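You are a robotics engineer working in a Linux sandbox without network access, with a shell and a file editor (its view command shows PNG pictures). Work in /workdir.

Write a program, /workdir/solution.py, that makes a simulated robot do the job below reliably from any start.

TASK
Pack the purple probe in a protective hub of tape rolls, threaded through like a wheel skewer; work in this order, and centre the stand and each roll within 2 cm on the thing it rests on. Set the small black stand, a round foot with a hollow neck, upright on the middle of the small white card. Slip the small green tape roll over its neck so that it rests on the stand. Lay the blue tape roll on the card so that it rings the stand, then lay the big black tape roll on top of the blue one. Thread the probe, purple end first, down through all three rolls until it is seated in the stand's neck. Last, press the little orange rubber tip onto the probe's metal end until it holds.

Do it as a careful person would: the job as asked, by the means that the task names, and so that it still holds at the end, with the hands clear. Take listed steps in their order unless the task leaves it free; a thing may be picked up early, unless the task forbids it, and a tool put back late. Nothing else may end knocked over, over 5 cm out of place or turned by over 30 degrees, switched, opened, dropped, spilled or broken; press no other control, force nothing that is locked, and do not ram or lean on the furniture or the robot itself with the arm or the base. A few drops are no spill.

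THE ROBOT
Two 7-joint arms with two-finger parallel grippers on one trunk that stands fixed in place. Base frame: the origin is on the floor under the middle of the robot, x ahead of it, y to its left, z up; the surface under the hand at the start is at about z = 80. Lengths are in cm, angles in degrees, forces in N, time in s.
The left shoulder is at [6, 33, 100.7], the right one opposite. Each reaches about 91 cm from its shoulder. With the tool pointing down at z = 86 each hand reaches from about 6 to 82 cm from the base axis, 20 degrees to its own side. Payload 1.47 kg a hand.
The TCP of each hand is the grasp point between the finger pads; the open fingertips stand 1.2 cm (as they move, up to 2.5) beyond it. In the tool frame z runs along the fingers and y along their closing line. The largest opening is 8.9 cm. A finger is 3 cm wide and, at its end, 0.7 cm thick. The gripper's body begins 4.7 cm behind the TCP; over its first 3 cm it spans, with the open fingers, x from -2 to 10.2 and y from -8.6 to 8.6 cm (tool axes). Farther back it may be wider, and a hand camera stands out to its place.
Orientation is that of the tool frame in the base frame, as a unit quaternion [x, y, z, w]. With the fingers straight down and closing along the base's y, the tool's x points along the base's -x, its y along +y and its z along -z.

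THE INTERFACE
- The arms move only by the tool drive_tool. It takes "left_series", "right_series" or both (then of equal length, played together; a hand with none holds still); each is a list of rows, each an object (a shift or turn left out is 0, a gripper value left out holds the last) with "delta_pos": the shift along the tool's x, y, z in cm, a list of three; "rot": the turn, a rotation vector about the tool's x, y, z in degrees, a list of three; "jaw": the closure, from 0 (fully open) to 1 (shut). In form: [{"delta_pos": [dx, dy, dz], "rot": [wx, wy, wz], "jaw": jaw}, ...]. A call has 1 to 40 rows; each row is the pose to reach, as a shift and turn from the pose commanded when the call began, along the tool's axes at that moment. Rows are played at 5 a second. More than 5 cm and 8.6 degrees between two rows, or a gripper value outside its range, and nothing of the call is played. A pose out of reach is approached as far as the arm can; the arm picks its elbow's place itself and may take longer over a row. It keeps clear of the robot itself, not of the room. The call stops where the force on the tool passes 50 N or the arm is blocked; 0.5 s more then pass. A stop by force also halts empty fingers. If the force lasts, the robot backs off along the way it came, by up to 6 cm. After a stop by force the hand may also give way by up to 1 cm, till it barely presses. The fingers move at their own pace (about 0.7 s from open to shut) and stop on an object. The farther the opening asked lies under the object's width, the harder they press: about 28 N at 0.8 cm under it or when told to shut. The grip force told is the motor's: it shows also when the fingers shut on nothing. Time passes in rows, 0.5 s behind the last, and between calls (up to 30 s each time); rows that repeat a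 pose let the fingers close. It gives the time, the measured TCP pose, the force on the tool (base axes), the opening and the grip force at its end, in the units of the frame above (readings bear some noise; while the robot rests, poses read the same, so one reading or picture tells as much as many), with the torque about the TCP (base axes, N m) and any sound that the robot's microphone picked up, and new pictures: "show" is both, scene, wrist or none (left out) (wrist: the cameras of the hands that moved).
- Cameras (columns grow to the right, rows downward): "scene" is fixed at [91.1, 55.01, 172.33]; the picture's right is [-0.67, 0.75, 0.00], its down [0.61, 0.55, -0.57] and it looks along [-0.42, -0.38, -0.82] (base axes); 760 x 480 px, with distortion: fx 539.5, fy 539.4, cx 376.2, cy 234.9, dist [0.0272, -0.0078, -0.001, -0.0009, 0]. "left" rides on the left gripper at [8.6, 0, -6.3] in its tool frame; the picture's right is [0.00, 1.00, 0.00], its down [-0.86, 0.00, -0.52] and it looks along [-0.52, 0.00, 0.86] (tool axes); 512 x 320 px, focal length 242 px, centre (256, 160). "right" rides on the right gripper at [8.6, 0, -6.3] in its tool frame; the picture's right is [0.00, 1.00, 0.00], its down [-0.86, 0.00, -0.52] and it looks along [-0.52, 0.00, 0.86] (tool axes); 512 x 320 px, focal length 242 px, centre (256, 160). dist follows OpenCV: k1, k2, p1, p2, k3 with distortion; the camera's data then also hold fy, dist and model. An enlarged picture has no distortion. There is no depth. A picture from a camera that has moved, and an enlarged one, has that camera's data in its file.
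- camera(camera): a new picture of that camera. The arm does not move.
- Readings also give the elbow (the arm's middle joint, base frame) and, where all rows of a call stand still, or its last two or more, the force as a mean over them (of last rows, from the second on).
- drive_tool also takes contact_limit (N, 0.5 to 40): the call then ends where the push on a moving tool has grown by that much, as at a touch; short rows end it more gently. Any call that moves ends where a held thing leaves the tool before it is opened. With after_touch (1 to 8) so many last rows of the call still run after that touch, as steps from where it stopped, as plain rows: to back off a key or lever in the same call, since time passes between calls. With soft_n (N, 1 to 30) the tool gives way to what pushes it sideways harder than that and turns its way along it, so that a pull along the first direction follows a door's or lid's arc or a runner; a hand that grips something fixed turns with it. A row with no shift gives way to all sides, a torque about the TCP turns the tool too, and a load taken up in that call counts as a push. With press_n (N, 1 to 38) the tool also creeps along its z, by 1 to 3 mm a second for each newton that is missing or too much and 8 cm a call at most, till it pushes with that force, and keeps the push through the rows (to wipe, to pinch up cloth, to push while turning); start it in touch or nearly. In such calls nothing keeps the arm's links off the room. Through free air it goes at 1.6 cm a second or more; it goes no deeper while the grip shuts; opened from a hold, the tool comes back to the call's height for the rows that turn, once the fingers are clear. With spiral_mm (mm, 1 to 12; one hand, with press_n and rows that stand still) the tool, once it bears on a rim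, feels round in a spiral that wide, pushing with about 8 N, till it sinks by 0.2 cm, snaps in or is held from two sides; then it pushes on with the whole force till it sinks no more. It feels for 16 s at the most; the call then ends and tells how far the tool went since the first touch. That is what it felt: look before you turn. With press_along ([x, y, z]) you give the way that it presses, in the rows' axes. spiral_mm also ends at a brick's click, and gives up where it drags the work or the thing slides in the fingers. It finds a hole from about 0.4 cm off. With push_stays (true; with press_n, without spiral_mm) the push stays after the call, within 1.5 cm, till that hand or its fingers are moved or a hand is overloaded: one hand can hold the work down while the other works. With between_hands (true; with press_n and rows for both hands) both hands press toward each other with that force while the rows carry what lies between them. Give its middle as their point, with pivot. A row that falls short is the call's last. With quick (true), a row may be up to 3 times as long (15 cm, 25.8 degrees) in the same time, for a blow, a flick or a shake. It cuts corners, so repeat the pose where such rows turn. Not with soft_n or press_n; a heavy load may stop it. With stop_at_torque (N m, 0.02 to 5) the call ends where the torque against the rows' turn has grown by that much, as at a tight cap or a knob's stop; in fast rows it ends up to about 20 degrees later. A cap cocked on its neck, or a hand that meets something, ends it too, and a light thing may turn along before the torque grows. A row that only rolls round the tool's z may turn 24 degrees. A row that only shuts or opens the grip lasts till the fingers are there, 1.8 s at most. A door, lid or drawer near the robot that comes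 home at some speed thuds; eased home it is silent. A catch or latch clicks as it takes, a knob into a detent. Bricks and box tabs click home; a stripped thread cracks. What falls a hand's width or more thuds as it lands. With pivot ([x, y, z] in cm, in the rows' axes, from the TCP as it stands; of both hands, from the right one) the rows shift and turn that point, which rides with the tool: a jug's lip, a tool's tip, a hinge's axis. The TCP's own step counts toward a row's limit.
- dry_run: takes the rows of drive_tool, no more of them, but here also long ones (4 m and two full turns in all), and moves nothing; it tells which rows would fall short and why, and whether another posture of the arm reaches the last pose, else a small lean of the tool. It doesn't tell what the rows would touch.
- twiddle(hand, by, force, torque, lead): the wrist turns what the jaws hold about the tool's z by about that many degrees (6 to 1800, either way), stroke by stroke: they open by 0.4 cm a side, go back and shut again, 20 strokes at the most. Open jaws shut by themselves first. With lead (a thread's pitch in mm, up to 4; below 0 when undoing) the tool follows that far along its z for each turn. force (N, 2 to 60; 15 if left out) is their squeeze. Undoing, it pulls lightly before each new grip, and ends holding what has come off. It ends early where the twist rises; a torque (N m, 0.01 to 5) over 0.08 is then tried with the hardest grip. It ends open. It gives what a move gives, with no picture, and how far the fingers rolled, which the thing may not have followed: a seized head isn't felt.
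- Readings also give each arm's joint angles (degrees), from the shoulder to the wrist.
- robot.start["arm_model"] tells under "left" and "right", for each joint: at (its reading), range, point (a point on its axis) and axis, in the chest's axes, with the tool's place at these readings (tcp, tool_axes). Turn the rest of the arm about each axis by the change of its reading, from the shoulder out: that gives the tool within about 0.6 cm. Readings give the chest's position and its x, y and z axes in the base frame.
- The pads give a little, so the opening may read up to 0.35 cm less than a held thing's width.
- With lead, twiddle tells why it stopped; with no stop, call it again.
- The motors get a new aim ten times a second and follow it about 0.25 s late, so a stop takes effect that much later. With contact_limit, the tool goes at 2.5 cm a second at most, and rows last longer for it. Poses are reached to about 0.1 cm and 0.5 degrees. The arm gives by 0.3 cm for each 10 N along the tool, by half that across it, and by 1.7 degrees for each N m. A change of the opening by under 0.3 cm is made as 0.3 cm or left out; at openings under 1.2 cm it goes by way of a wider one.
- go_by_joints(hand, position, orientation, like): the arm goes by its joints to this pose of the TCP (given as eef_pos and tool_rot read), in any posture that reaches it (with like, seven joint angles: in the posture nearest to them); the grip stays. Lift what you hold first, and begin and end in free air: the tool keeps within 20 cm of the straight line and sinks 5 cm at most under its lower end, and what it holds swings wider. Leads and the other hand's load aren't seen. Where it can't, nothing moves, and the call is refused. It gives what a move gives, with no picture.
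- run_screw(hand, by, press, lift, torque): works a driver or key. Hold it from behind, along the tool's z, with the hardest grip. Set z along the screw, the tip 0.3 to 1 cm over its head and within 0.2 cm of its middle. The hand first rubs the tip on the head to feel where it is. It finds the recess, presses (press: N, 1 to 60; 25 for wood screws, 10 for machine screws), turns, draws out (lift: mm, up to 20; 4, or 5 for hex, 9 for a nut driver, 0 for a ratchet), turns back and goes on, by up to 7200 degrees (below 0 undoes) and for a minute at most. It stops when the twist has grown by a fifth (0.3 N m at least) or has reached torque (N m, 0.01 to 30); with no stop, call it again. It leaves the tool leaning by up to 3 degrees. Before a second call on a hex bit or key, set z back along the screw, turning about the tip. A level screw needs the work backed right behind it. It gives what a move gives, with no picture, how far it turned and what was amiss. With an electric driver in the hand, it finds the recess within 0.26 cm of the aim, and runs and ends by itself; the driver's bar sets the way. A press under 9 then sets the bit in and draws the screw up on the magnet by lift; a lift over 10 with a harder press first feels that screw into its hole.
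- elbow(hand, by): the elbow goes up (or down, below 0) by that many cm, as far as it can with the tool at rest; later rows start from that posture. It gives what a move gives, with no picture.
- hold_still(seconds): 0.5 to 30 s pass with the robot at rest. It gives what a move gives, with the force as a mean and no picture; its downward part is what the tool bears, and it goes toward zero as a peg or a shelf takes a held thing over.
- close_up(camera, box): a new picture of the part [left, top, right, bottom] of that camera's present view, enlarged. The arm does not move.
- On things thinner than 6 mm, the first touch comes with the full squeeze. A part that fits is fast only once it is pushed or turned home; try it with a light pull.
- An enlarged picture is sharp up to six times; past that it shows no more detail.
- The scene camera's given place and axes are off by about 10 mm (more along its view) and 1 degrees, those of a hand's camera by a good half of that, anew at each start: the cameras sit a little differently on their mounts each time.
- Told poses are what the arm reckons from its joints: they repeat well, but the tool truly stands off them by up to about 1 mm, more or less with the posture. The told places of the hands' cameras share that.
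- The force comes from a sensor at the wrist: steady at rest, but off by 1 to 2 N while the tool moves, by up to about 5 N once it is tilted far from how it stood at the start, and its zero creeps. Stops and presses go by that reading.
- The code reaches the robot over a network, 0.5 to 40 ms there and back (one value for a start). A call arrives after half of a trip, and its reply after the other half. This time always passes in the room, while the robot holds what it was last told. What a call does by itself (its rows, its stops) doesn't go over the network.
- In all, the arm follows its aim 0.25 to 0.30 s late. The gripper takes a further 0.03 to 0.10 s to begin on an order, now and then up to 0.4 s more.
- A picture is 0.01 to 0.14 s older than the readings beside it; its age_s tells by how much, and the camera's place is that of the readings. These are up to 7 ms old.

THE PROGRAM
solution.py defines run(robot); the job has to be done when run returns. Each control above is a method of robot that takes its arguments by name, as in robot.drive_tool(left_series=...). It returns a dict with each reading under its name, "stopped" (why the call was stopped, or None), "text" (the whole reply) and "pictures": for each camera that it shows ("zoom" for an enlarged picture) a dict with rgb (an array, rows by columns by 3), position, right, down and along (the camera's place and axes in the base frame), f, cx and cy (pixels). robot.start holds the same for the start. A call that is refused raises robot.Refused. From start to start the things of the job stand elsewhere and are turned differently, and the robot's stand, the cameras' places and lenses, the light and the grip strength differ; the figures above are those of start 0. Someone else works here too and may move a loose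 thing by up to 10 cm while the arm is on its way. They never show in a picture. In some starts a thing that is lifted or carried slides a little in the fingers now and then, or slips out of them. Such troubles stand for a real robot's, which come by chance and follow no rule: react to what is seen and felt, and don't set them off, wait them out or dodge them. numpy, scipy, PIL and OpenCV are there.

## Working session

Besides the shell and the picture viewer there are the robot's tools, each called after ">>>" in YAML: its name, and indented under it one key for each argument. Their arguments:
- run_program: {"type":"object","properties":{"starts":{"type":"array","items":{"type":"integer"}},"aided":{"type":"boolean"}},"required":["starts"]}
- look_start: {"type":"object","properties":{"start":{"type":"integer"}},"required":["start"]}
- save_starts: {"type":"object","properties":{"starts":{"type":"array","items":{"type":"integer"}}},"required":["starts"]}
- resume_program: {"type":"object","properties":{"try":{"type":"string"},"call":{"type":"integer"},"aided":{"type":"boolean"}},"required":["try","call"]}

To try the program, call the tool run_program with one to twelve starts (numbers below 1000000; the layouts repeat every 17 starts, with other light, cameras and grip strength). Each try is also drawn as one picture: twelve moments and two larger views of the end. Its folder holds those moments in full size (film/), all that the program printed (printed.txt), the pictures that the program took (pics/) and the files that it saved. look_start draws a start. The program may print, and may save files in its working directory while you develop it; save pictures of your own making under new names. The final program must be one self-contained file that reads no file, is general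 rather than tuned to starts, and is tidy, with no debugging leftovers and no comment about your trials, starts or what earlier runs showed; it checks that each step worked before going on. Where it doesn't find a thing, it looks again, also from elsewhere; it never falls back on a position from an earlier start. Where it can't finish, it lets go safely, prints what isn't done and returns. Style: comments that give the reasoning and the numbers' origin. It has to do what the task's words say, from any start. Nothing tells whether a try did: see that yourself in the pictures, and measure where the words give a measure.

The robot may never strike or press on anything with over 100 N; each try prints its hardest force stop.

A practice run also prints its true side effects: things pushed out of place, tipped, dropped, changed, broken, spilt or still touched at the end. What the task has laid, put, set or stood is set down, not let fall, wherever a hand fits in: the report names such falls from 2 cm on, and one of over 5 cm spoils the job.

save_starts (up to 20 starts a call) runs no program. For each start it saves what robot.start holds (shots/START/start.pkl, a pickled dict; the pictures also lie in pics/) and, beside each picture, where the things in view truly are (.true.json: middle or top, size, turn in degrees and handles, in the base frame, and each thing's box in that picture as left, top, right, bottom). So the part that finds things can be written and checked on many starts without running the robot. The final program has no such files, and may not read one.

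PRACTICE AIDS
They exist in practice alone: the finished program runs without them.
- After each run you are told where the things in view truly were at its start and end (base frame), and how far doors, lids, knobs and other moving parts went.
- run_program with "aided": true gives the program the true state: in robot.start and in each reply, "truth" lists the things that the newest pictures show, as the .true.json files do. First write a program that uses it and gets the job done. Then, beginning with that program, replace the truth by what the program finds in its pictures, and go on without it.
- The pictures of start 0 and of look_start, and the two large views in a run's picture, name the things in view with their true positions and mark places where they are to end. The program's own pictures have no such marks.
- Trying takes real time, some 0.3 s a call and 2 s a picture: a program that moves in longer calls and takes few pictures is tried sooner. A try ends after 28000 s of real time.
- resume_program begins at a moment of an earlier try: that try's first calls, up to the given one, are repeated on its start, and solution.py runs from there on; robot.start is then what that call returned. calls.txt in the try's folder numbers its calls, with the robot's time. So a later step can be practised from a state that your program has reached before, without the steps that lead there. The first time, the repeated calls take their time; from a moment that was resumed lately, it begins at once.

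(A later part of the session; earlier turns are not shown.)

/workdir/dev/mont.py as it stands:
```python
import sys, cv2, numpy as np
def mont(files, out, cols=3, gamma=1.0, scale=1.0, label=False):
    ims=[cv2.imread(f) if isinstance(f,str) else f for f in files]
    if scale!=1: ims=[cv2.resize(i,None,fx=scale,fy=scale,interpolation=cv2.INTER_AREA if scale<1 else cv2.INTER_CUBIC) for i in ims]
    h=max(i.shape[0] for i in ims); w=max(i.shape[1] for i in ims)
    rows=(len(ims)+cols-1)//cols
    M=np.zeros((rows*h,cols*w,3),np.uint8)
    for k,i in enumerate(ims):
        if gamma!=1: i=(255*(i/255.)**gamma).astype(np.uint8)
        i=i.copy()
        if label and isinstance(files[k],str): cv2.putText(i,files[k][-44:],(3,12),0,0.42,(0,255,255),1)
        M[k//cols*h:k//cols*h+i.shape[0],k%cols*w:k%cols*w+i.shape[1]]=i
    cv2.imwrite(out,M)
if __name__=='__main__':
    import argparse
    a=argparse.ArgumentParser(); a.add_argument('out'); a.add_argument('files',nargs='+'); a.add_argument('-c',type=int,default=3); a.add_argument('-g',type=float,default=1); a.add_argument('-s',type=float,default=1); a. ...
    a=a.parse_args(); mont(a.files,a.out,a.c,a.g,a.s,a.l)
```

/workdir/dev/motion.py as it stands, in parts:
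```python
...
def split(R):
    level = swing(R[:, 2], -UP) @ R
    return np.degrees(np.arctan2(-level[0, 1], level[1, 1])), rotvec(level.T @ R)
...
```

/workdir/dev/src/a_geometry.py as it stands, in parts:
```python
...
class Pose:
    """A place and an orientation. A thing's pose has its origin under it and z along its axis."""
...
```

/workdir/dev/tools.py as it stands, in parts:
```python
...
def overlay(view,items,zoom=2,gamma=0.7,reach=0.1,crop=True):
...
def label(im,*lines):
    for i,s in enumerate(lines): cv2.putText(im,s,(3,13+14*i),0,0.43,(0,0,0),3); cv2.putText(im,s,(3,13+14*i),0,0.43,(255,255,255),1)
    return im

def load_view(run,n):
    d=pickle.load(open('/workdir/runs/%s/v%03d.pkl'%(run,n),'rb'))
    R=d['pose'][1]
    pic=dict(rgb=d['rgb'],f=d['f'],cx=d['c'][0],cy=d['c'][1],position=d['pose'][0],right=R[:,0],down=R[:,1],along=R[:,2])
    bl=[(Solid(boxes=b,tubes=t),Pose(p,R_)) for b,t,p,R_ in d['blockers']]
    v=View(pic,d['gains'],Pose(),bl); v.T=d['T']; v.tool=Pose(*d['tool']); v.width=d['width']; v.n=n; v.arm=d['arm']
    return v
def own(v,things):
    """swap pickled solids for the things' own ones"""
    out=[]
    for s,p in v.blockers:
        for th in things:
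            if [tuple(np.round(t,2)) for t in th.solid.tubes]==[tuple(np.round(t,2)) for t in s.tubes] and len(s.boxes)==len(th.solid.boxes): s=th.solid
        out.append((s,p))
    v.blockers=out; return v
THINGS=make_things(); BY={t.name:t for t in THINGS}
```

>>> run_program:
  starts: [7,2,9,14]
  aided: true

```text
start 7: the program ran to its end; ended at 394 s after 201 calls; force stops 0; side effects: none; picture: runs/014_start7/film.png
truly, at the start (base frame, cm): probe stand middle [62.0, 6.7, 82.7], turned 70.0 degrees; test log card middle [41.4, -2.7, 80.0], turned -73.0 degrees; insulating tape middle [46.2, 16.0, 80.9], turned -137.0 degrees; masking tape middle [44.0, 35.7, 81.2], turned 147.0 degrees; duct tape middle [50.1, -46.1, 82.4], turned -144.0 degrees; touch probe middle [40.6, -20.0, 80.8], turned -90.0 degrees; probe stand well top [62.0, 6.7, 80.8], turned 70.0 degrees; plus jog button middle [64.2, 27.3, 85.6], slid to -0.0 (shut 0.0, open 0.4); minus jog button middle [64.2, 31.3, 85.6], slid to -0.0 (shut 0.0, open 0.4); sweep button middle [64.2, 35.7, 85.6], slid to -0.0 (shut 0.0, open 0.4); stop knob middle [69.3, 24.9, 87.9], slid to 0.0 (shut 0.0, open 0.8); rubber tip middle [58.0, -12.0, 81.1], turned -90.0 degrees; speed dial middle [68.9, 37.3, 86.1], turned to 40.0 degrees (shut -40.0, open 40.0); angle dial middle [73.1, 30.7, 86.1], turned to 120.0 degrees (shut -120.0, open 120.0); meter switch middle [66.3, -26.7, 85.7], turned to 60.0 degrees (shut 0.0, open 60.0); log button middle [63.7, -33.5, 85.2], slid to -0.0 (shut 0.0, open 0.4)
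truly, at the end (base frame, cm): probe stand middle [41.4, -2.7, 82.8], turned 71.0 degrees; test log card middle [41.4, -2.7, 80.0], turned -73.0 degrees; insulating tape middle [41.0, -2.7, 82.3], turned -134.0 degrees; masking tape middle [41.6, -2.9, 81.3], turned 148.0 degrees; duct tape middle [41.4, -2.7, 85.0], turned -150.0 degrees; touch probe middle [41.4, -2.9, 87.3], turned -45.0 degrees; go button middle [64.2, 43.7, 85.6], slid to -0.0 (shut 0.0, open 0.4); home button middle [64.2, 39.7, 85.6], slid to -0.0 (shut 0.0, open 0.4); sweep button middle [64.2, 35.7, 85.6], slid to -0.0 (shut 0.0, open 0.4); 20 g test weight middle [64.0, -51.3, 81.9], turned -90.0 degrees; 50 g test weight middle [64.0, -54.1, 82.2], turned -90.0 degrees; log button middle [63.7, -33.5, 85.2], slid to -0.0 (shut 0.0, open 0.4); unit dial middle [66.3, -40.3, 85.7], turned to -40.0 degrees (shut -40.0, open 40.0); 100 g test weight middle [64.0, -57.5, 82.6], turned -90.0 degrees; minus jog button middle [64.2, 31.3, 85.6], slid to -0.0 (shut 0.0, open 0.4); 200 g test weight middle [64.0, -61.5, 83.1], turned -90.0 degrees
truly, parts that move: plus jog button slides from 0 (shut) to 4 (open) mm: -0 at the start, -0 to -0 on the way, -0 at the end; minus jog button slides from 0 (shut) to 4 (open) mm: -0 at the start, -0 to -0 on the way, -0 at the end; sweep button slides from 0 (shut) to 4 (open) mm: -0 at the start, -0 to -0 on the way, -0 at the end; stop knob slides from 0 (shut) to 8 (open) mm: 0 at the start, 0 to 0 on the way, 0 at the end; speed dial turns from -40 (shut) to 40 (open) degrees: 40 at the start, 40 to 40 on the way, 40 at the end; angle dial turns from -120 (shut) to 120 (open) degrees: 120 at the start, 120 to 120 on the way, 120 at the end; meter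 switch turns from 0 (shut) to 60 (open) degrees: 60 at the start, 60 to 60 on the way, 60 at the end; log button slides from 0 (shut) to 4 (open) mm: -0 at the start, -0 to -0 on the way, -0 at the end
done: find the things
done: set the stand on the card
done: slip the green roll over its neck
done: lay the blue roll round the stand
done: lay the black roll on the blue one
Stopped: the probe is nowhere to be seen. Not done: seat the probe in the neck; press the rubber tip onto the probe.

start 2: the program ran to its end; ended at 287 s after 158 calls; force stops 0; side effects: none; picture: runs/014_start2/film.png
truly, at the start (base frame, cm): probe stand middle [72.5, 26.4, 82.8], turned 88.0 degrees; test log card middle [44.8, 9.5, 80.0], turned -179.0 degrees; insulating tape middle [62.5, 11.2, 80.9], turned -23.0 degrees; masking tape middle [49.4, 27.8, 81.2], turned 111.0 degrees; duct tape middle [45.7, -44.0, 82.4], turned -84.0 degrees; touch probe middle [45.6, -10.0, 80.8], turned -90.0 degrees; probe stand well top [72.6, 26.4, 80.9], turned 88.0 degrees; plus jog button middle [69.2, 37.3, 85.6], slid to -0.0 (shut 0.0, open 0.4); minus jog button middle [69.2, 41.3, 85.6], slid to -0.0 (shut 0.0, open 0.4); sweep button middle [69.2, 45.7, 85.6], slid to -0.0 (shut 0.0, open 0.4); stop knob middle [74.3, 34.9, 87.9], slid to 0.0 (shut 0.0, open 0.8); rubber tip middle [63.0, -2.0, 81.1], turned -90.0 degrees; home button middle [69.2, 49.7, 85.6], slid to -0.0 (shut 0.0, open 0.4); go button middle [69.2, 53.7, 85.6], slid to -0.0 (shut 0.0, open 0.4); speed dial middle [73.9, 47.3, 86.1], turned to 40.0 degrees (shut -40.0, open 40.0); log button middle [68.7, -23.5, 85.2], slid to -0.0 (shut 0.0, open 0.4)
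truly, at the end (base frame, cm): probe stand middle [44.8, 9.5, 82.8], turned 87.0 degrees; test log card middle [44.8, 9.5, 80.0], turned -179.0 degrees; insulating tape middle [45.0, 9.3, 82.3], turned -23.0 degrees; masking tape middle [44.6, 9.5, 81.3], turned 108.0 degrees; duct tape middle [44.8, 9.6, 85.0], turned -81.0 degrees; touch probe middle [44.7, 9.5, 87.3], turned -13.0 degrees; probe stand well top [44.8, 9.5, 80.9], turned 87.0 degrees
truly, parts that move: plus jog button slides from 0 (shut) to 4 (open) mm: -0 at the start, -0 to -0 on the way, -0 at the end; minus jog button slides from 0 (shut) to 4 (open) mm: -0 at the start, -0 to -0 on the way, -0 at the end; sweep button slides from 0 (shut) to 4 (open) mm: -0 at the start, -0 to -0 on the way, -0 at the end; stop knob slides from 0 (shut) to 8 (open) mm: 0 at the start, 0 to 0 on the way, 0 at the end; home button slides from 0 (shut) to 4 (open) mm: -0 at the start, -0 to -0 on the way, -0 at the end; go button slides from 0 (shut) to 4 (open) mm: -0 at the start, -0 to -0 on the way, -0 at the end; speed dial turns from -40 (shut) to 40 (open) degrees: 40 at the start, 40 to 40 on the way, 40 at the end; log button slides from 0 (shut) to 4 (open) mm: -0 at the start, -0 to -0 on the way, -0 at the end
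done: find the things
done: set the stand on the card
done: slip the green roll over its neck
done: lay the blue roll round the stand
done: lay the black roll on the blue one
done: seat the probe in the neck
the rubber tip slipped out of the fingers; trying again
there is no room for the hand; trying again
there is no room for the hand; trying again
there is no room for the hand; trying again
there is no room for the hand; trying again
there is no room for the hand; trying again
Stopped: too many attempts came to nothing. Not done: press the rubber tip onto the probe.

start 9: the program ran to its end; ended at 432 s after 226 calls; force stops 0; side effects: none; picture: runs/014_start9/film.png
truly, at the start (base frame, cm): probe stand middle [66.8, 2.8, 82.7], turned -78.0 degrees; test log card middle [44.8, 9.9, 80.0], turned 121.0 degrees; insulating tape middle [53.6, 37.5, 80.9], turned -33.0 degrees; masking tape middle [38.4, 48.5, 81.2], turned 101.0 degrees; duct tape middle [50.0, -43.6, 82.4], turned 119.0 degrees; touch probe middle [40.6, -15.0, 80.8], turned -90.0 degrees; probe stand well top [66.8, 2.8, 80.8], turned -78.0 degrees; rubber tip middle [58.0, -7.0, 81.1], turned -90.0 degrees; plus jog button middle [64.2, 32.3, 85.6], slid to -0.0 (shut 0.0, open 0.4); meter switch middle [66.3, -21.7, 85.7], turned to 60.0 degrees (shut 0.0, open 60.0); minus jog button middle [64.2, 36.3, 85.6], slid to -0.0 (shut 0.0, open 0.4); stop knob middle [69.3, 29.9, 87.9], slid to 0.0 (shut 0.0, open 0.8); log button middle [63.7, -28.5, 85.2], slid to -0.0 (shut 0.0, open 0.4); sweep button middle [64.2, 40.7, 85.6], slid to -0.0 (shut 0.0, open 0.4); tare button middle [67.5, -26.3, 85.2], slid to -0.0 (shut 0.0, open 0.4); home button middle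 [64.2, 44.7, 85.6], slid to -0.0 (shut 0.0, open 0.4)
truly, at the end (base frame, cm): probe stand middle [44.8, 9.9, 82.8], turned -63.0 degrees; test log card middle [44.8, 9.9, 80.0], turned 121.0 degrees; insulating tape middle [44.4, 9.9, 82.3], turned -90.0 degrees; masking tape middle [45.1, 10.0, 81.3], turned 102.0 degrees; duct tape middle [44.7, 10.0, 85.0], turned 116.0 degrees; touch probe middle [44.7, 9.8, 87.3], turned -16.0 degrees; probe stand well top [44.8, 9.9, 80.9], turned -63.0 degrees; go button middle [64.2, 48.7, 85.6], slid to -0.0 (shut 0.0, open 0.4); home button middle [64.2, 44.7, 85.6], slid to -0.0 (shut 0.0, open 0.4); sweep button middle [64.2, 40.7, 85.6], slid to -0.0 (shut 0.0, open 0.4); minus jog button middle [64.2, 36.3, 85.6], slid to -0.0 (shut 0.0, open 0.4); 100 g test weight middle [64.0, -52.5, 82.6], turned -90.0 degrees; 50 g test weight middle [64.0, -49.1, 82.2], turned -90.0 degrees; 20 g test weight middle [64.0, -46.3, 81.9], turned -90.0 degrees; 200 g test weight middle [64.0, -56.5, 83.1], turned -90.0 degrees; weight block middle [64.0, -51.9, 80.8], turned -90.0 degrees
truly, parts that move: plus jog button slides from 0 (shut) to 4 (open) mm: -0 at the start, -0 to -0 on the way, -0 at the end; meter switch turns from 0 (shut) to 60 (open) degrees: 60 at the start, 60 to 60 on the way, 60 at the end; minus jog button slides from 0 (shut) to 4 (open) mm: -0 at the start, -0 to -0 on the way, -0 at the end; stop knob slides from 0 (shut) to 8 (open) mm: 0 at the start, 0 to 0 on the way, 0 at the end; log button slides from 0 (shut) to 4 (open) mm: -0 at the start, -0 to -0 on the way, -0 at the end; sweep button slides from 0 (shut) to 4 (open) mm: -0 at the start, -0 to -0 on the way, -0 at the end; tare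 button slides from 0 (shut) to 4 (open) mm: -0 at the start, -0 to -0 on the way, -0 at the end; home button slides from 0 (shut) to 4 (open) mm: -0 at the start, -0 to -0 on the way, -0 at the end
done: find the things
done: set the stand on the card
done: slip the green roll over its neck
done: lay the blue roll round the stand
done: lay the black roll on the blue one
Stopped: the probe is nowhere to be seen. Not done: seat the probe in the neck; press the rubber tip onto the probe.

start 14: the program ran to its end; ended at 394 s after 209 calls; force stops 0; side effects: none; picture: runs/014_start14/film.png
truly, at the start (base frame, cm): probe stand middle [70.4, 4.5, 82.7], turned -111.0 degrees; test log card middle [47.1, 4.8, 80.0], turned 170.0 degrees; insulating tape middle [57.9, 17.4, 80.9], turned -24.0 degrees; masking tape middle [54.3, 32.1, 81.2], turned -44.0 degrees; duct tape middle [52.1, -36.7, 82.4], turned 45.0 degrees; touch probe middle [45.6, -15.0, 80.8], turned -90.0 degrees; probe stand well top [70.4, 4.5, 80.8], turned -111.0 degrees; rubber tip middle [63.0, -7.0, 81.1], turned -90.0 degrees; log button middle [68.7, -28.5, 85.2], slid to -0.0 (shut 0.0, open 0.4); meter switch middle [71.3, -21.7, 85.7], turned to 60.0 degrees (shut 0.0, open 60.0)
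truly, at the end (base frame, cm): probe stand middle [46.9, 4.8, 82.8], turned -111.0 degrees; test log card middle [47.1, 4.8, 80.0], turned 170.0 degrees; insulating tape middle [47.1, 4.7, 82.3], turned -23.0 degrees; masking tape middle [46.7, 4.9, 81.3], turned -46.0 degrees; duct tape middle [46.9, 4.8, 85.0], turned 46.0 degrees; touch probe middle [47.0, 4.7, 87.3], turned -32.0 degrees; probe stand well top [46.9, 4.8, 80.9], turned -111.0 degrees
truly, parts that move: log button slides from 0 (shut) to 4 (open) mm: -0 at the start, -0 to -0 on the way, -0 at the end; meter switch turns from 0 (shut) to 60 (open) degrees: 60 at the start, 60 to 60 on the way, 60 at the end; plus jog button slides from 0 (shut) to 4 (open) mm: -0 at the start, -0 to -0 on the way, -0 at the end; stop knob slides from 0 (shut) to 8 (open) mm: 0 at the start, 0 to 0 on the way, 0 at the end; turntable turns from 0 (shut) to 90 (open) degrees: 90 at the start, 90 to 90 on the way, 90 at the end; force plate slides from 0 (shut) to 0 (open) mm: -0 at the start, -0 to -0 on the way, -0 at the end; minus jog button slides from 0 (shut) to 4 (open) mm: -0 at the start, -0 to -0 on the way, -0 at the end; tare button slides from 0 (shut) to 4 (open) mm: -0 at the start, -0 to -0 on the way, -0 at the end
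done: find the things
done: set the stand on the card
done: slip the green roll over its neck
done: lay the blue roll round the stand
done: lay the black roll on the blue one
Stopped: the probe is nowhere to be seen. Not done: seat the probe in the neck; press the rubber tip onto the probe.
```

```bash
cd /workdir; cat > dev/lg.sh <<'EOF'
#!/bin/bash
# lg.sh run from-pattern count [m]
awk "/$2/{f=1} f" /workdir/runs/$1/log.txt | grep -v "> park" | { [ "$4" = m ] && cat || grep -v "    mv"; } | sed 's/  */ /g; s/\[ /[/g; s/ \]/]/g; s/stopped in row//; s/(.* hand)://; s/; the commanded.*//' | cut -c1-170 | head -${3:-40}
EOF
chmod +x dev/lg.sh; for r in 7 9 14; do echo == $r; grep mount runs/014_start$r/log.txt; dev/lg.sh 014_start$r "> pick probe" 19; done; echo == 2;  grep mount runs/014_start2/log.txt; dev/lg.sh 014_start2 "> pick rubber" 45 m
```

```text
== 7
  18.4 c17    mount [-0.12  0.42  0.57] [-0.14 -0.11 -0.24] table 79.91
  43.7 c32    mount [-0.06 -0.08  0.03] [-0.32 -0.17 -0.26] table 79.91
 250.2 c136 > pick probe 
 250.2 c136 > plan_grasp probe 
 250.2 c136 grasp left [38.44 -20.45 82.96] 0.5693706975050361 [0. -25. 0.] 4.0 cpu 0.0
 262.5 c141 fit v53 confirm probe q 0.87 [41.03 -19.94 80.69] tilt 90.0 moved [0.53 0.48 -0.] ERR [0.43 0.06 -0.11] ttilt 90
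 262.5 c141 fit v53 confirm probe q 0.88 [41.07 -19.94 80.65] tilt 89.6 moved [0.56 0.49 -0.05] ERR [0.47 0.06 -0.15] ttilt 90
 265.6 c143 fit v54 confirm probe q 0.83 [40.93 -19.97 80.69] tilt 90.0 moved [-0.1 -0.03 0.] ERR [0.33 0.03 -0.11] ttilt 90
 265.6 c143 fit v54 confirm probe q 0.80 [40.93 -19.97 80.75] tilt 89.5 moved [-0.11 -0.03 0.06] ERR [0.33 0.03 -0.05] ttilt 90
 265.6 c143 > grab left probe 
 272.4 c146 -> True
 272.4 c146 > set_down left stand 
 272.4 c146 > plan_yaw left 
 272.4 c146 -> 45
 272.4 c146 > inspect_support left stand 
 278.1 c148 fit v55 confirm stand q 0.87 [41.33 -2.86 82.77] tilt 0.0 moved [-0.05 0.03 0.01] ERR [-0.07 -0.16 -0.03] ttilt 0
 278.1 c148 fit v55 confirm stand q 0.86 [41.27 -2.94 83.05] tilt 2.6 moved [-0.1 -0.05 0.29] ERR [-0.13 -0.24 0.25] ttilt 0
 280.2 c150 fit v56 look_in_hand probe q 0.57 [41.28 -2.85 94.93] tilt 0.6 moved [-0.07 -0.03 0.27] ERR [-0.12 -0.15 -0.07] ttilt 0
 280.2 c150 fit v56 look_in_hand probe q 0.57 [41.28 -2.85 94.93] tilt 0.6 moved [-0.07 -0.03 0.27] ERR [-0.12 -0.15 -0.07] ttilt 0
 280.2 c150 fit v56 look_in_hand probe q 0.47 [41.21 -2.91 94.34] tilt 4.3 moved [-0.33 -0.28 -0.18] ERR [-0.19 -0.21 -0.66] ttilt 0
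 280.2 c150 fit v56 look_in_hand probe q 0.41 [41.33 -2.82 95.26] tilt 10.5 moved [0.15 0.18 0.42] ERR [-0.07 -0.12 0.26] ttilt 0
== 9
  22.5 c17    mount [0.63 0.14 0.5 ] [-0.14  0.33  0.17] table 79.98
  44.8 c32    mount [0.07 0.14 0.11] [-0.1   0.18  0.1 ] table 79.98
 285.4 c154 > pick probe 
 285.4 c154 > search probe 
 293.4 c159 fit v61 confirm probe q 0.94 [40.54 -14.81 80.77] tilt 90.0 moved [0.1 0.01 -0.] ERR [-0.06 0.19 -0.03] ttilt 90
 293.4 c159 fit v61 confirm probe q 1.00 [40.29 -15.4 80.18] tilt 89.6 moved [-0.16 -0.59 -0.59] ERR [-0.31 -0.4 -0.62] ttilt 90
 293.4 c159 > plan_grasp probe 
 293.4 c159 grasp left [38.47 -14.8 83.03] -0.31290077490348267 [0. -25. 0.] 4.0 cpu 0.0
 301.2 c162 fit v62 confirm probe q 0.91 [40.76 -14.97 80.76] tilt 90.0 moved [0.22 -0.16 -0.01] ERR [0.16 0.03 -0.04] ttilt 90
 301.2 c162 fit v62 confirm probe q 0.91 [41.05 -14.98 80.51] tilt 91.0 moved [0.5 -0.17 -0.26] ERR [0.45 0.02 -0.29] ttilt 90
 304.1 c164 fit v63 confirm probe q 0.90 [40.76 -14.97 80.76] tilt 90.0 moved [0. 0.01 -0.] ERR [0.16 0.03 -0.04] ttilt 90
 304.1 c164 fit v63 confirm probe q 0.90 [40.77 -14.96 80.76] tilt 90.0 moved [0.01 0.01 -0.] ERR [0.17 0.04 -0.04] ttilt 90
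 304.1 c164 > grab left probe 
 310.6 c167 -> True
 310.6 c167 > set_down left stand 
 310.6 c167 > plan_yaw left 
 310.6 c167 -> 75
 310.6 c167 > inspect_support left stand 
 317.0 c169 fit v64 confirm stand q 0.95 [44.81 9.89 82.8] tilt 0.0 moved [0. -0.01 0.] ERR [0.01 -0.01 0.] ttilt 0
 317.0 c169 fit v64 confirm stand q 0.80 [43.95 9.38 83.47] tilt 22.4 moved [-0.86 -0.53 0.67] ERR [-0.85 -0.52 0.67] ttilt 0
 318.3 c171 fit v65 look_in_hand probe q 0.63 [44.83 9.92 94.81] tilt 0.5 moved [-0.02 -0.08 0.07] ERR [0.03 0.02 -0.09] ttilt 0
== 14
  20.3 c17    mount [-0.2  -0.27 -0.08] [-0.3  -0.18 -0.08] table 79.93
  43.3 c32    mount [ 0.08 -0.1  -0.21] [ 0.88 -0.46 -0.29] table 79.93
 252.9 c142 > pick probe 
 252.9 c142 > plan_grasp probe 
 252.9 c142 grasp left [43.61 -15.06 82.98] -0.12820257214526976 [0. -25. -0.] 4.0 cpu 0.0
 265.5 c147 fit v55 confirm probe q 0.85 [46.05 -14.94 80.72] tilt 90.0 moved [0.36 0.13 -0.] ERR [0.45 0.06 -0.08] ttilt 90
 265.5 c147 fit v55 confirm probe q 0.88 [46.18 -14.94 80.53] tilt 89.8 moved [0.5 0.13 -0.19] ERR [0.58 0.06 -0.27] ttilt 90
 268.5 c149 fit v56 confirm probe q 0.88 [45.79 -14.94 80.72] tilt 90.0 moved [-0.26 -0. 0.] ERR [0.19 0.06 -0.08] ttilt 90
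 268.5 c149 fit v56 confirm probe q 0.82 [45.85 -14.94 80.76] tilt 89.4 moved [-0.19 -0. 0.04] ERR [0.25 0.06 -0.04] ttilt 90
 268.5 c149 > grab left probe 
 275.2 c152 -> True
 275.2 c152 > set_down left stand 
 275.2 c152 > plan_yaw left 
 275.2 c152 -> 60
 275.2 c152 > inspect_support left stand 
 281.2 c154 fit v57 confirm stand q 0.99 [46.84 4.73 82.78] tilt 0.0 moved [-0.28 0.01 0.] ERR [-0.06 -0.07 -0.02] ttilt 0
 281.2 c154 fit v57 confirm stand q 0.54 [48.12 5.04 83.56] tilt 21.3 moved [1. 0.33 0.79] ERR [1.22 0.24 0.76] ttilt 0
 283.1 c156 fit v58 look_in_hand probe q 0.65 [46.7 4.71 94.99] tilt 0.6 moved [0.01 0.05 0.27] ERR [-0.1 0.01 0.09] ttilt 1
 283.1 c156 fit v58 look_in_hand probe q 0.65 [46.7 4.71 94.99] tilt 0.6 moved [0.01 0.05 0.27] ERR [-0.1 0.01 0.09] ttilt 1
 283.1 c156 fit v58 look_in_hand probe q 0.45 [46.76 4.94 94.75] tilt 11.7 moved [-0.06 0.05 0.16] ERR [-0.04 0.24 -0.15] ttilt 1
 283.1 c156 fit v58 look_in_hand probe q 0.39 [46.67 4.69 95.31] tilt 10.7 moved [0.1 0.23 0.41] ERR [-0.13 -0.01 0.41] ttilt 1
== 2
  22.1 c17    mount [0.02 0.04 0.11] [0.2  0.02 0.08] table 80.02
  45.2 c33    mount [ 0.67 -0.65  0.14] [ 0.03 -0.37 -0.38] table 80.02
 248.4 c141 > pick rubber tip 
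 248.4 c141 > plan_grasp rubber tip 
 248.4 c141 grasp right [63.23 -2.25 82.87] -105.0 [-0. -0. -0.] 3.5 cpu 0.3
 250.8 c142 mv l 6 [47.27 19.7 106.03] w 3.19 F [0.1 0.1 0.2] J [-88 33 91 117 32 78 -109] 
 253.3 c143 mv l 0 [30.01 48.01 107.96] w 3.19 F [-0.1 -0.4 -0.4] J [-31 -38 -1 132 -1 86 -101] 
 258.7 c144 mv r 24 [63.18 -2.33 91.24] w 2.84 F [-0.1 0.1 0.7] J [7 43 33 70 -23 73 -35] 
 259.8 c145 mv r 2 [63.12 -2.22 91.23] w 3.52 F [-0.3 0. -0.1] J [8 43 33 70 -23 73 -35] 
 259.8 c146 fit v53 confirm rubber tip q 1.00 [62.98 -1.85 81.1] tilt 0.0 moved [-0.25 0.4 -0.] ERR [-0.02 0.15 -0.] ttilt 0
 259.8 c146 fit v53 confirm rubber tip q 1.00 [62.98 -1.86 81.08] tilt 0.1 moved [-0.25 0.39 -0.02] ERR [-0.02 0.14 -0.02] ttilt 0
 262.9 c147 mv r 4 contact=5 [63.02 -1.87 85.47] w 3.52 F [0.1 0.4 0.2] J [8 46 32 75 -25 66 -34] 
 262.9 c148 fit v54 confirm rubber tip q 1.00 [62.98 -1.88 81.1] tilt 0.0 moved [-0. -0.04 0.] ERR [-0.02 0.12 -0.] ttilt 0
 262.9 c148 fit v54 confirm rubber tip q 1.00 [62.98 -1.89 81.09] tilt 0.5 moved [-0.01 -0.04 -0.01] ERR [-0.02 0.11 -0.01] ttilt 0
 262.9 c148 > grab right rubber tip 
 265.8 c149 mv r 11 contact=5 [62.99 -1.87 82.89] w 3.52 F [-0.3 -0.1 0.1] J [8 48 31 77 -25 62 -33] 
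 267.1 c150 mv r 2 [62.99 -1.87 82.88] w 1.56 F [-0.1 -0.1 0.1] J [8 48 31 77 -25 62 -33] 
 268.6 c151 mv r 5 [62.95 -1.84 85.85] w 1.56 F [-0.2 -0.1 -0.2] J [8 46 32 75 -24 66 -34] 
 268.6 c151 -> True
 268.6 c151 > press_on right
 268.6 c151 > plan_yaw right 
 268.6 c151 -> 255
 271.8 c152 mv r 16 [52.06 4.7 96.53] w 0.0 F [-0.5 0. -0.1] J [17 27 29 84 -14 72 17]  12  the held thing left the tool
 271.8 c152 < press_on RAISED Setback('the rubber tip slipped out of the fingers')
 271.8 c152 > pick rubber tip 
 271.8 c152 > search rubber tip 
 273.2 c153 mv r 4 [52.09 4.68 106.] w 0.0 F [0.1 0. 0.] J [20 27 29 68 -13 87 16] 
 276.4 c154 mv r 0 [29.99 -47.98 107.98] w 0.0 F [0. 0. 0.2] J [-31 -38 -1 132 -1 86 -101] 
 280.9 c155 mv l 19 [47.96 4.61 108.16] w 3.19 F [-0.3 -0.3 0.1] J [-47 -50 66 119 40 57 7] 
 280.9 c157 fit v56 confirm rubber tip q 0.51 [52.51 12.83 81.1] tilt 0.0 moved [-0.03 -0.1 -0.] ERR [0.31 -0.17 0.3] ttilt 90
 280.9 c157 fit v56 confirm rubber tip q 0.90 [52.34 12.67 81.63] tilt 33.4 moved [-0.2 -0.26 0.54] ERR [0.14 -0.33 0.83] ttilt 90
 280.9 c157 > plan_grasp rubber tip 
 280.9 c157 < plan_grasp RAISED Setback('there is no room for the hand')
 280.9 c157 < pick RAISED Setback('there is no room for the hand')
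 280.9 c157 > pick rubber tip 
 280.9 c157 > plan_grasp rubber tip 
 280.9 c157 < plan_grasp RAISED Setback('there is no room for the hand')
 280.9 c157 < pick RAISED Setback('there is no room for the hand')
 280.9 c157 > pick rubber tip 
 280.9 c157 > plan_grasp rubber tip 
 280.9 c157 < plan_grasp RAISED Setback('there is no room for the hand')
 280.9 c157 < pick RAISED Setback('there is no room for the hand')
 280.9 c157 > pick rubber tip 
 280.9 c157 > plan_grasp rubber tip 
 280.9 c157 < plan_grasp RAISED Setback('there is no room for the hand')
 280.9 c157 < pick RAISED Setback('there is no room for the hand')
 280.9 c157 > pick rubber tip 
```

```bash
cd /workdir; cat >> dev/tools.py <<'EOF'
def fits(run): return pickle.load(open('/workdir/runs/%s/fits.pkl'%run,'rb'))
def sheet(ims,cols,out='/workdir/pics/a.png'):
    h=max(i.shape[0] for i in ims); w=max(i.shape[1] for i in ims)
    M=np.zeros(((len(ims)+cols-1)//cols*h,cols*w,3),np.uint8)
    for k,i in enumerate(ims): M[k//cols*h:k//cols*h+i.shape[0],k%cols*w:k%cols*w+i.shape[1]]=i
    cv2.imwrite(out,M)
def show(run,n,k=0,crop=False,name=None):
    v=own(load_view(run,n),THINGS); f=[f for f in fits(run) if f['n']==n and name in(None,f['name'])]
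    if not f: return label(np.ascontiguousarray((255*np.clip(v.rgb[:,:,::-1]/255,0,1)**.7).astype(np.uint8)),'%s v%d'%(run,n))
    f=max(f,key=lambda f:f['q']) if k is None else f[k]
    return label(overlay(v,[(BY[f['name']],Pose(*f['pose']))],zoom=1,crop=crop),'%s v%d %s q%.2f'%(run,n,f['who'],f['q']))
EOF
cat > dev/show.py <<'EOF'
# show.py [-c cols] run:n[,n..] ...
from tools import *
a=sys.argv[1:]; cols=3
if a[0]=='-c': cols=int(a[1]); a=a[2:]
sheet([show(s.split(':')[0],int(n),None) for s in a for n in s.split(':')[1].split(',')],cols)
EOF
for r in 7 9 14 2; do dev/lg.sh 014_start$r "> rests_on probe" 3; done; python3 dev/show.py 014_start7:54,56,57 014_start9:63,65,66 014_start14:56,58,59
```

```text
 293.9 c154 > rests_on probe stand 
 293.9 c155 fit v57 confirm probe q 0.53 [41.2 -3.05 87.22] tilt 0.0 moved [-0.09 -0.08 0.] ERR [-0.2 -0.15 -0.08] ttilt 0
 293.9 c155 fit v57 confirm probe q 0.50 [41.16 -3.14 87.03] tilt 1.8 moved [-0.13 -0.16 -0.19] ERR [-0.24 -0.24 -0.27] ttilt 0
 331.8 c175 > rests_on probe stand 
 331.8 c176 fit v66 confirm probe q 0.56 [44.69 9.8 87.25] tilt 0.0 moved [-0.12 0.05 -0.] ERR [-0.01 0. -0.05] ttilt 0
 331.8 c176 fit v66 confirm probe q 0.59 [44.6 9.55 86.99] tilt 0.9 moved [-0.21 -0.21 -0.27] ERR [-0.1 -0.25 -0.31] ttilt 0
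 296.6 c160 > rests_on probe stand 
 296.6 c161 fit v59 confirm probe q 0.55 [46.82 4.6 87.23] tilt 0.0 moved [-0.14 -0.09 0.] ERR [-0.18 -0.1 -0.07] ttilt 0
 296.6 c161 fit v59 confirm probe q 0.56 [46.7 4.44 86.99] tilt 1.1 moved [-0.26 -0.25 -0.24] ERR [-0.3 -0.26 -0.31] ttilt 0
 248.4 c140 > rests_on probe stand 
 248.4 c141 fit v52 confirm probe q 0.73 [44.64 9.42 87.28] tilt 0.0 moved [0.04 0.07 0.] ERR [-0.06 -0.08 -0.02] ttilt 0
 248.4 c141 fit v52 confirm probe q 0.74 [44.51 9.16 86.88] tilt 2.5 moved [-0.09 -0.2 -0.4] ERR [-0.19 -0.34 -0.42] ttilt 0
```

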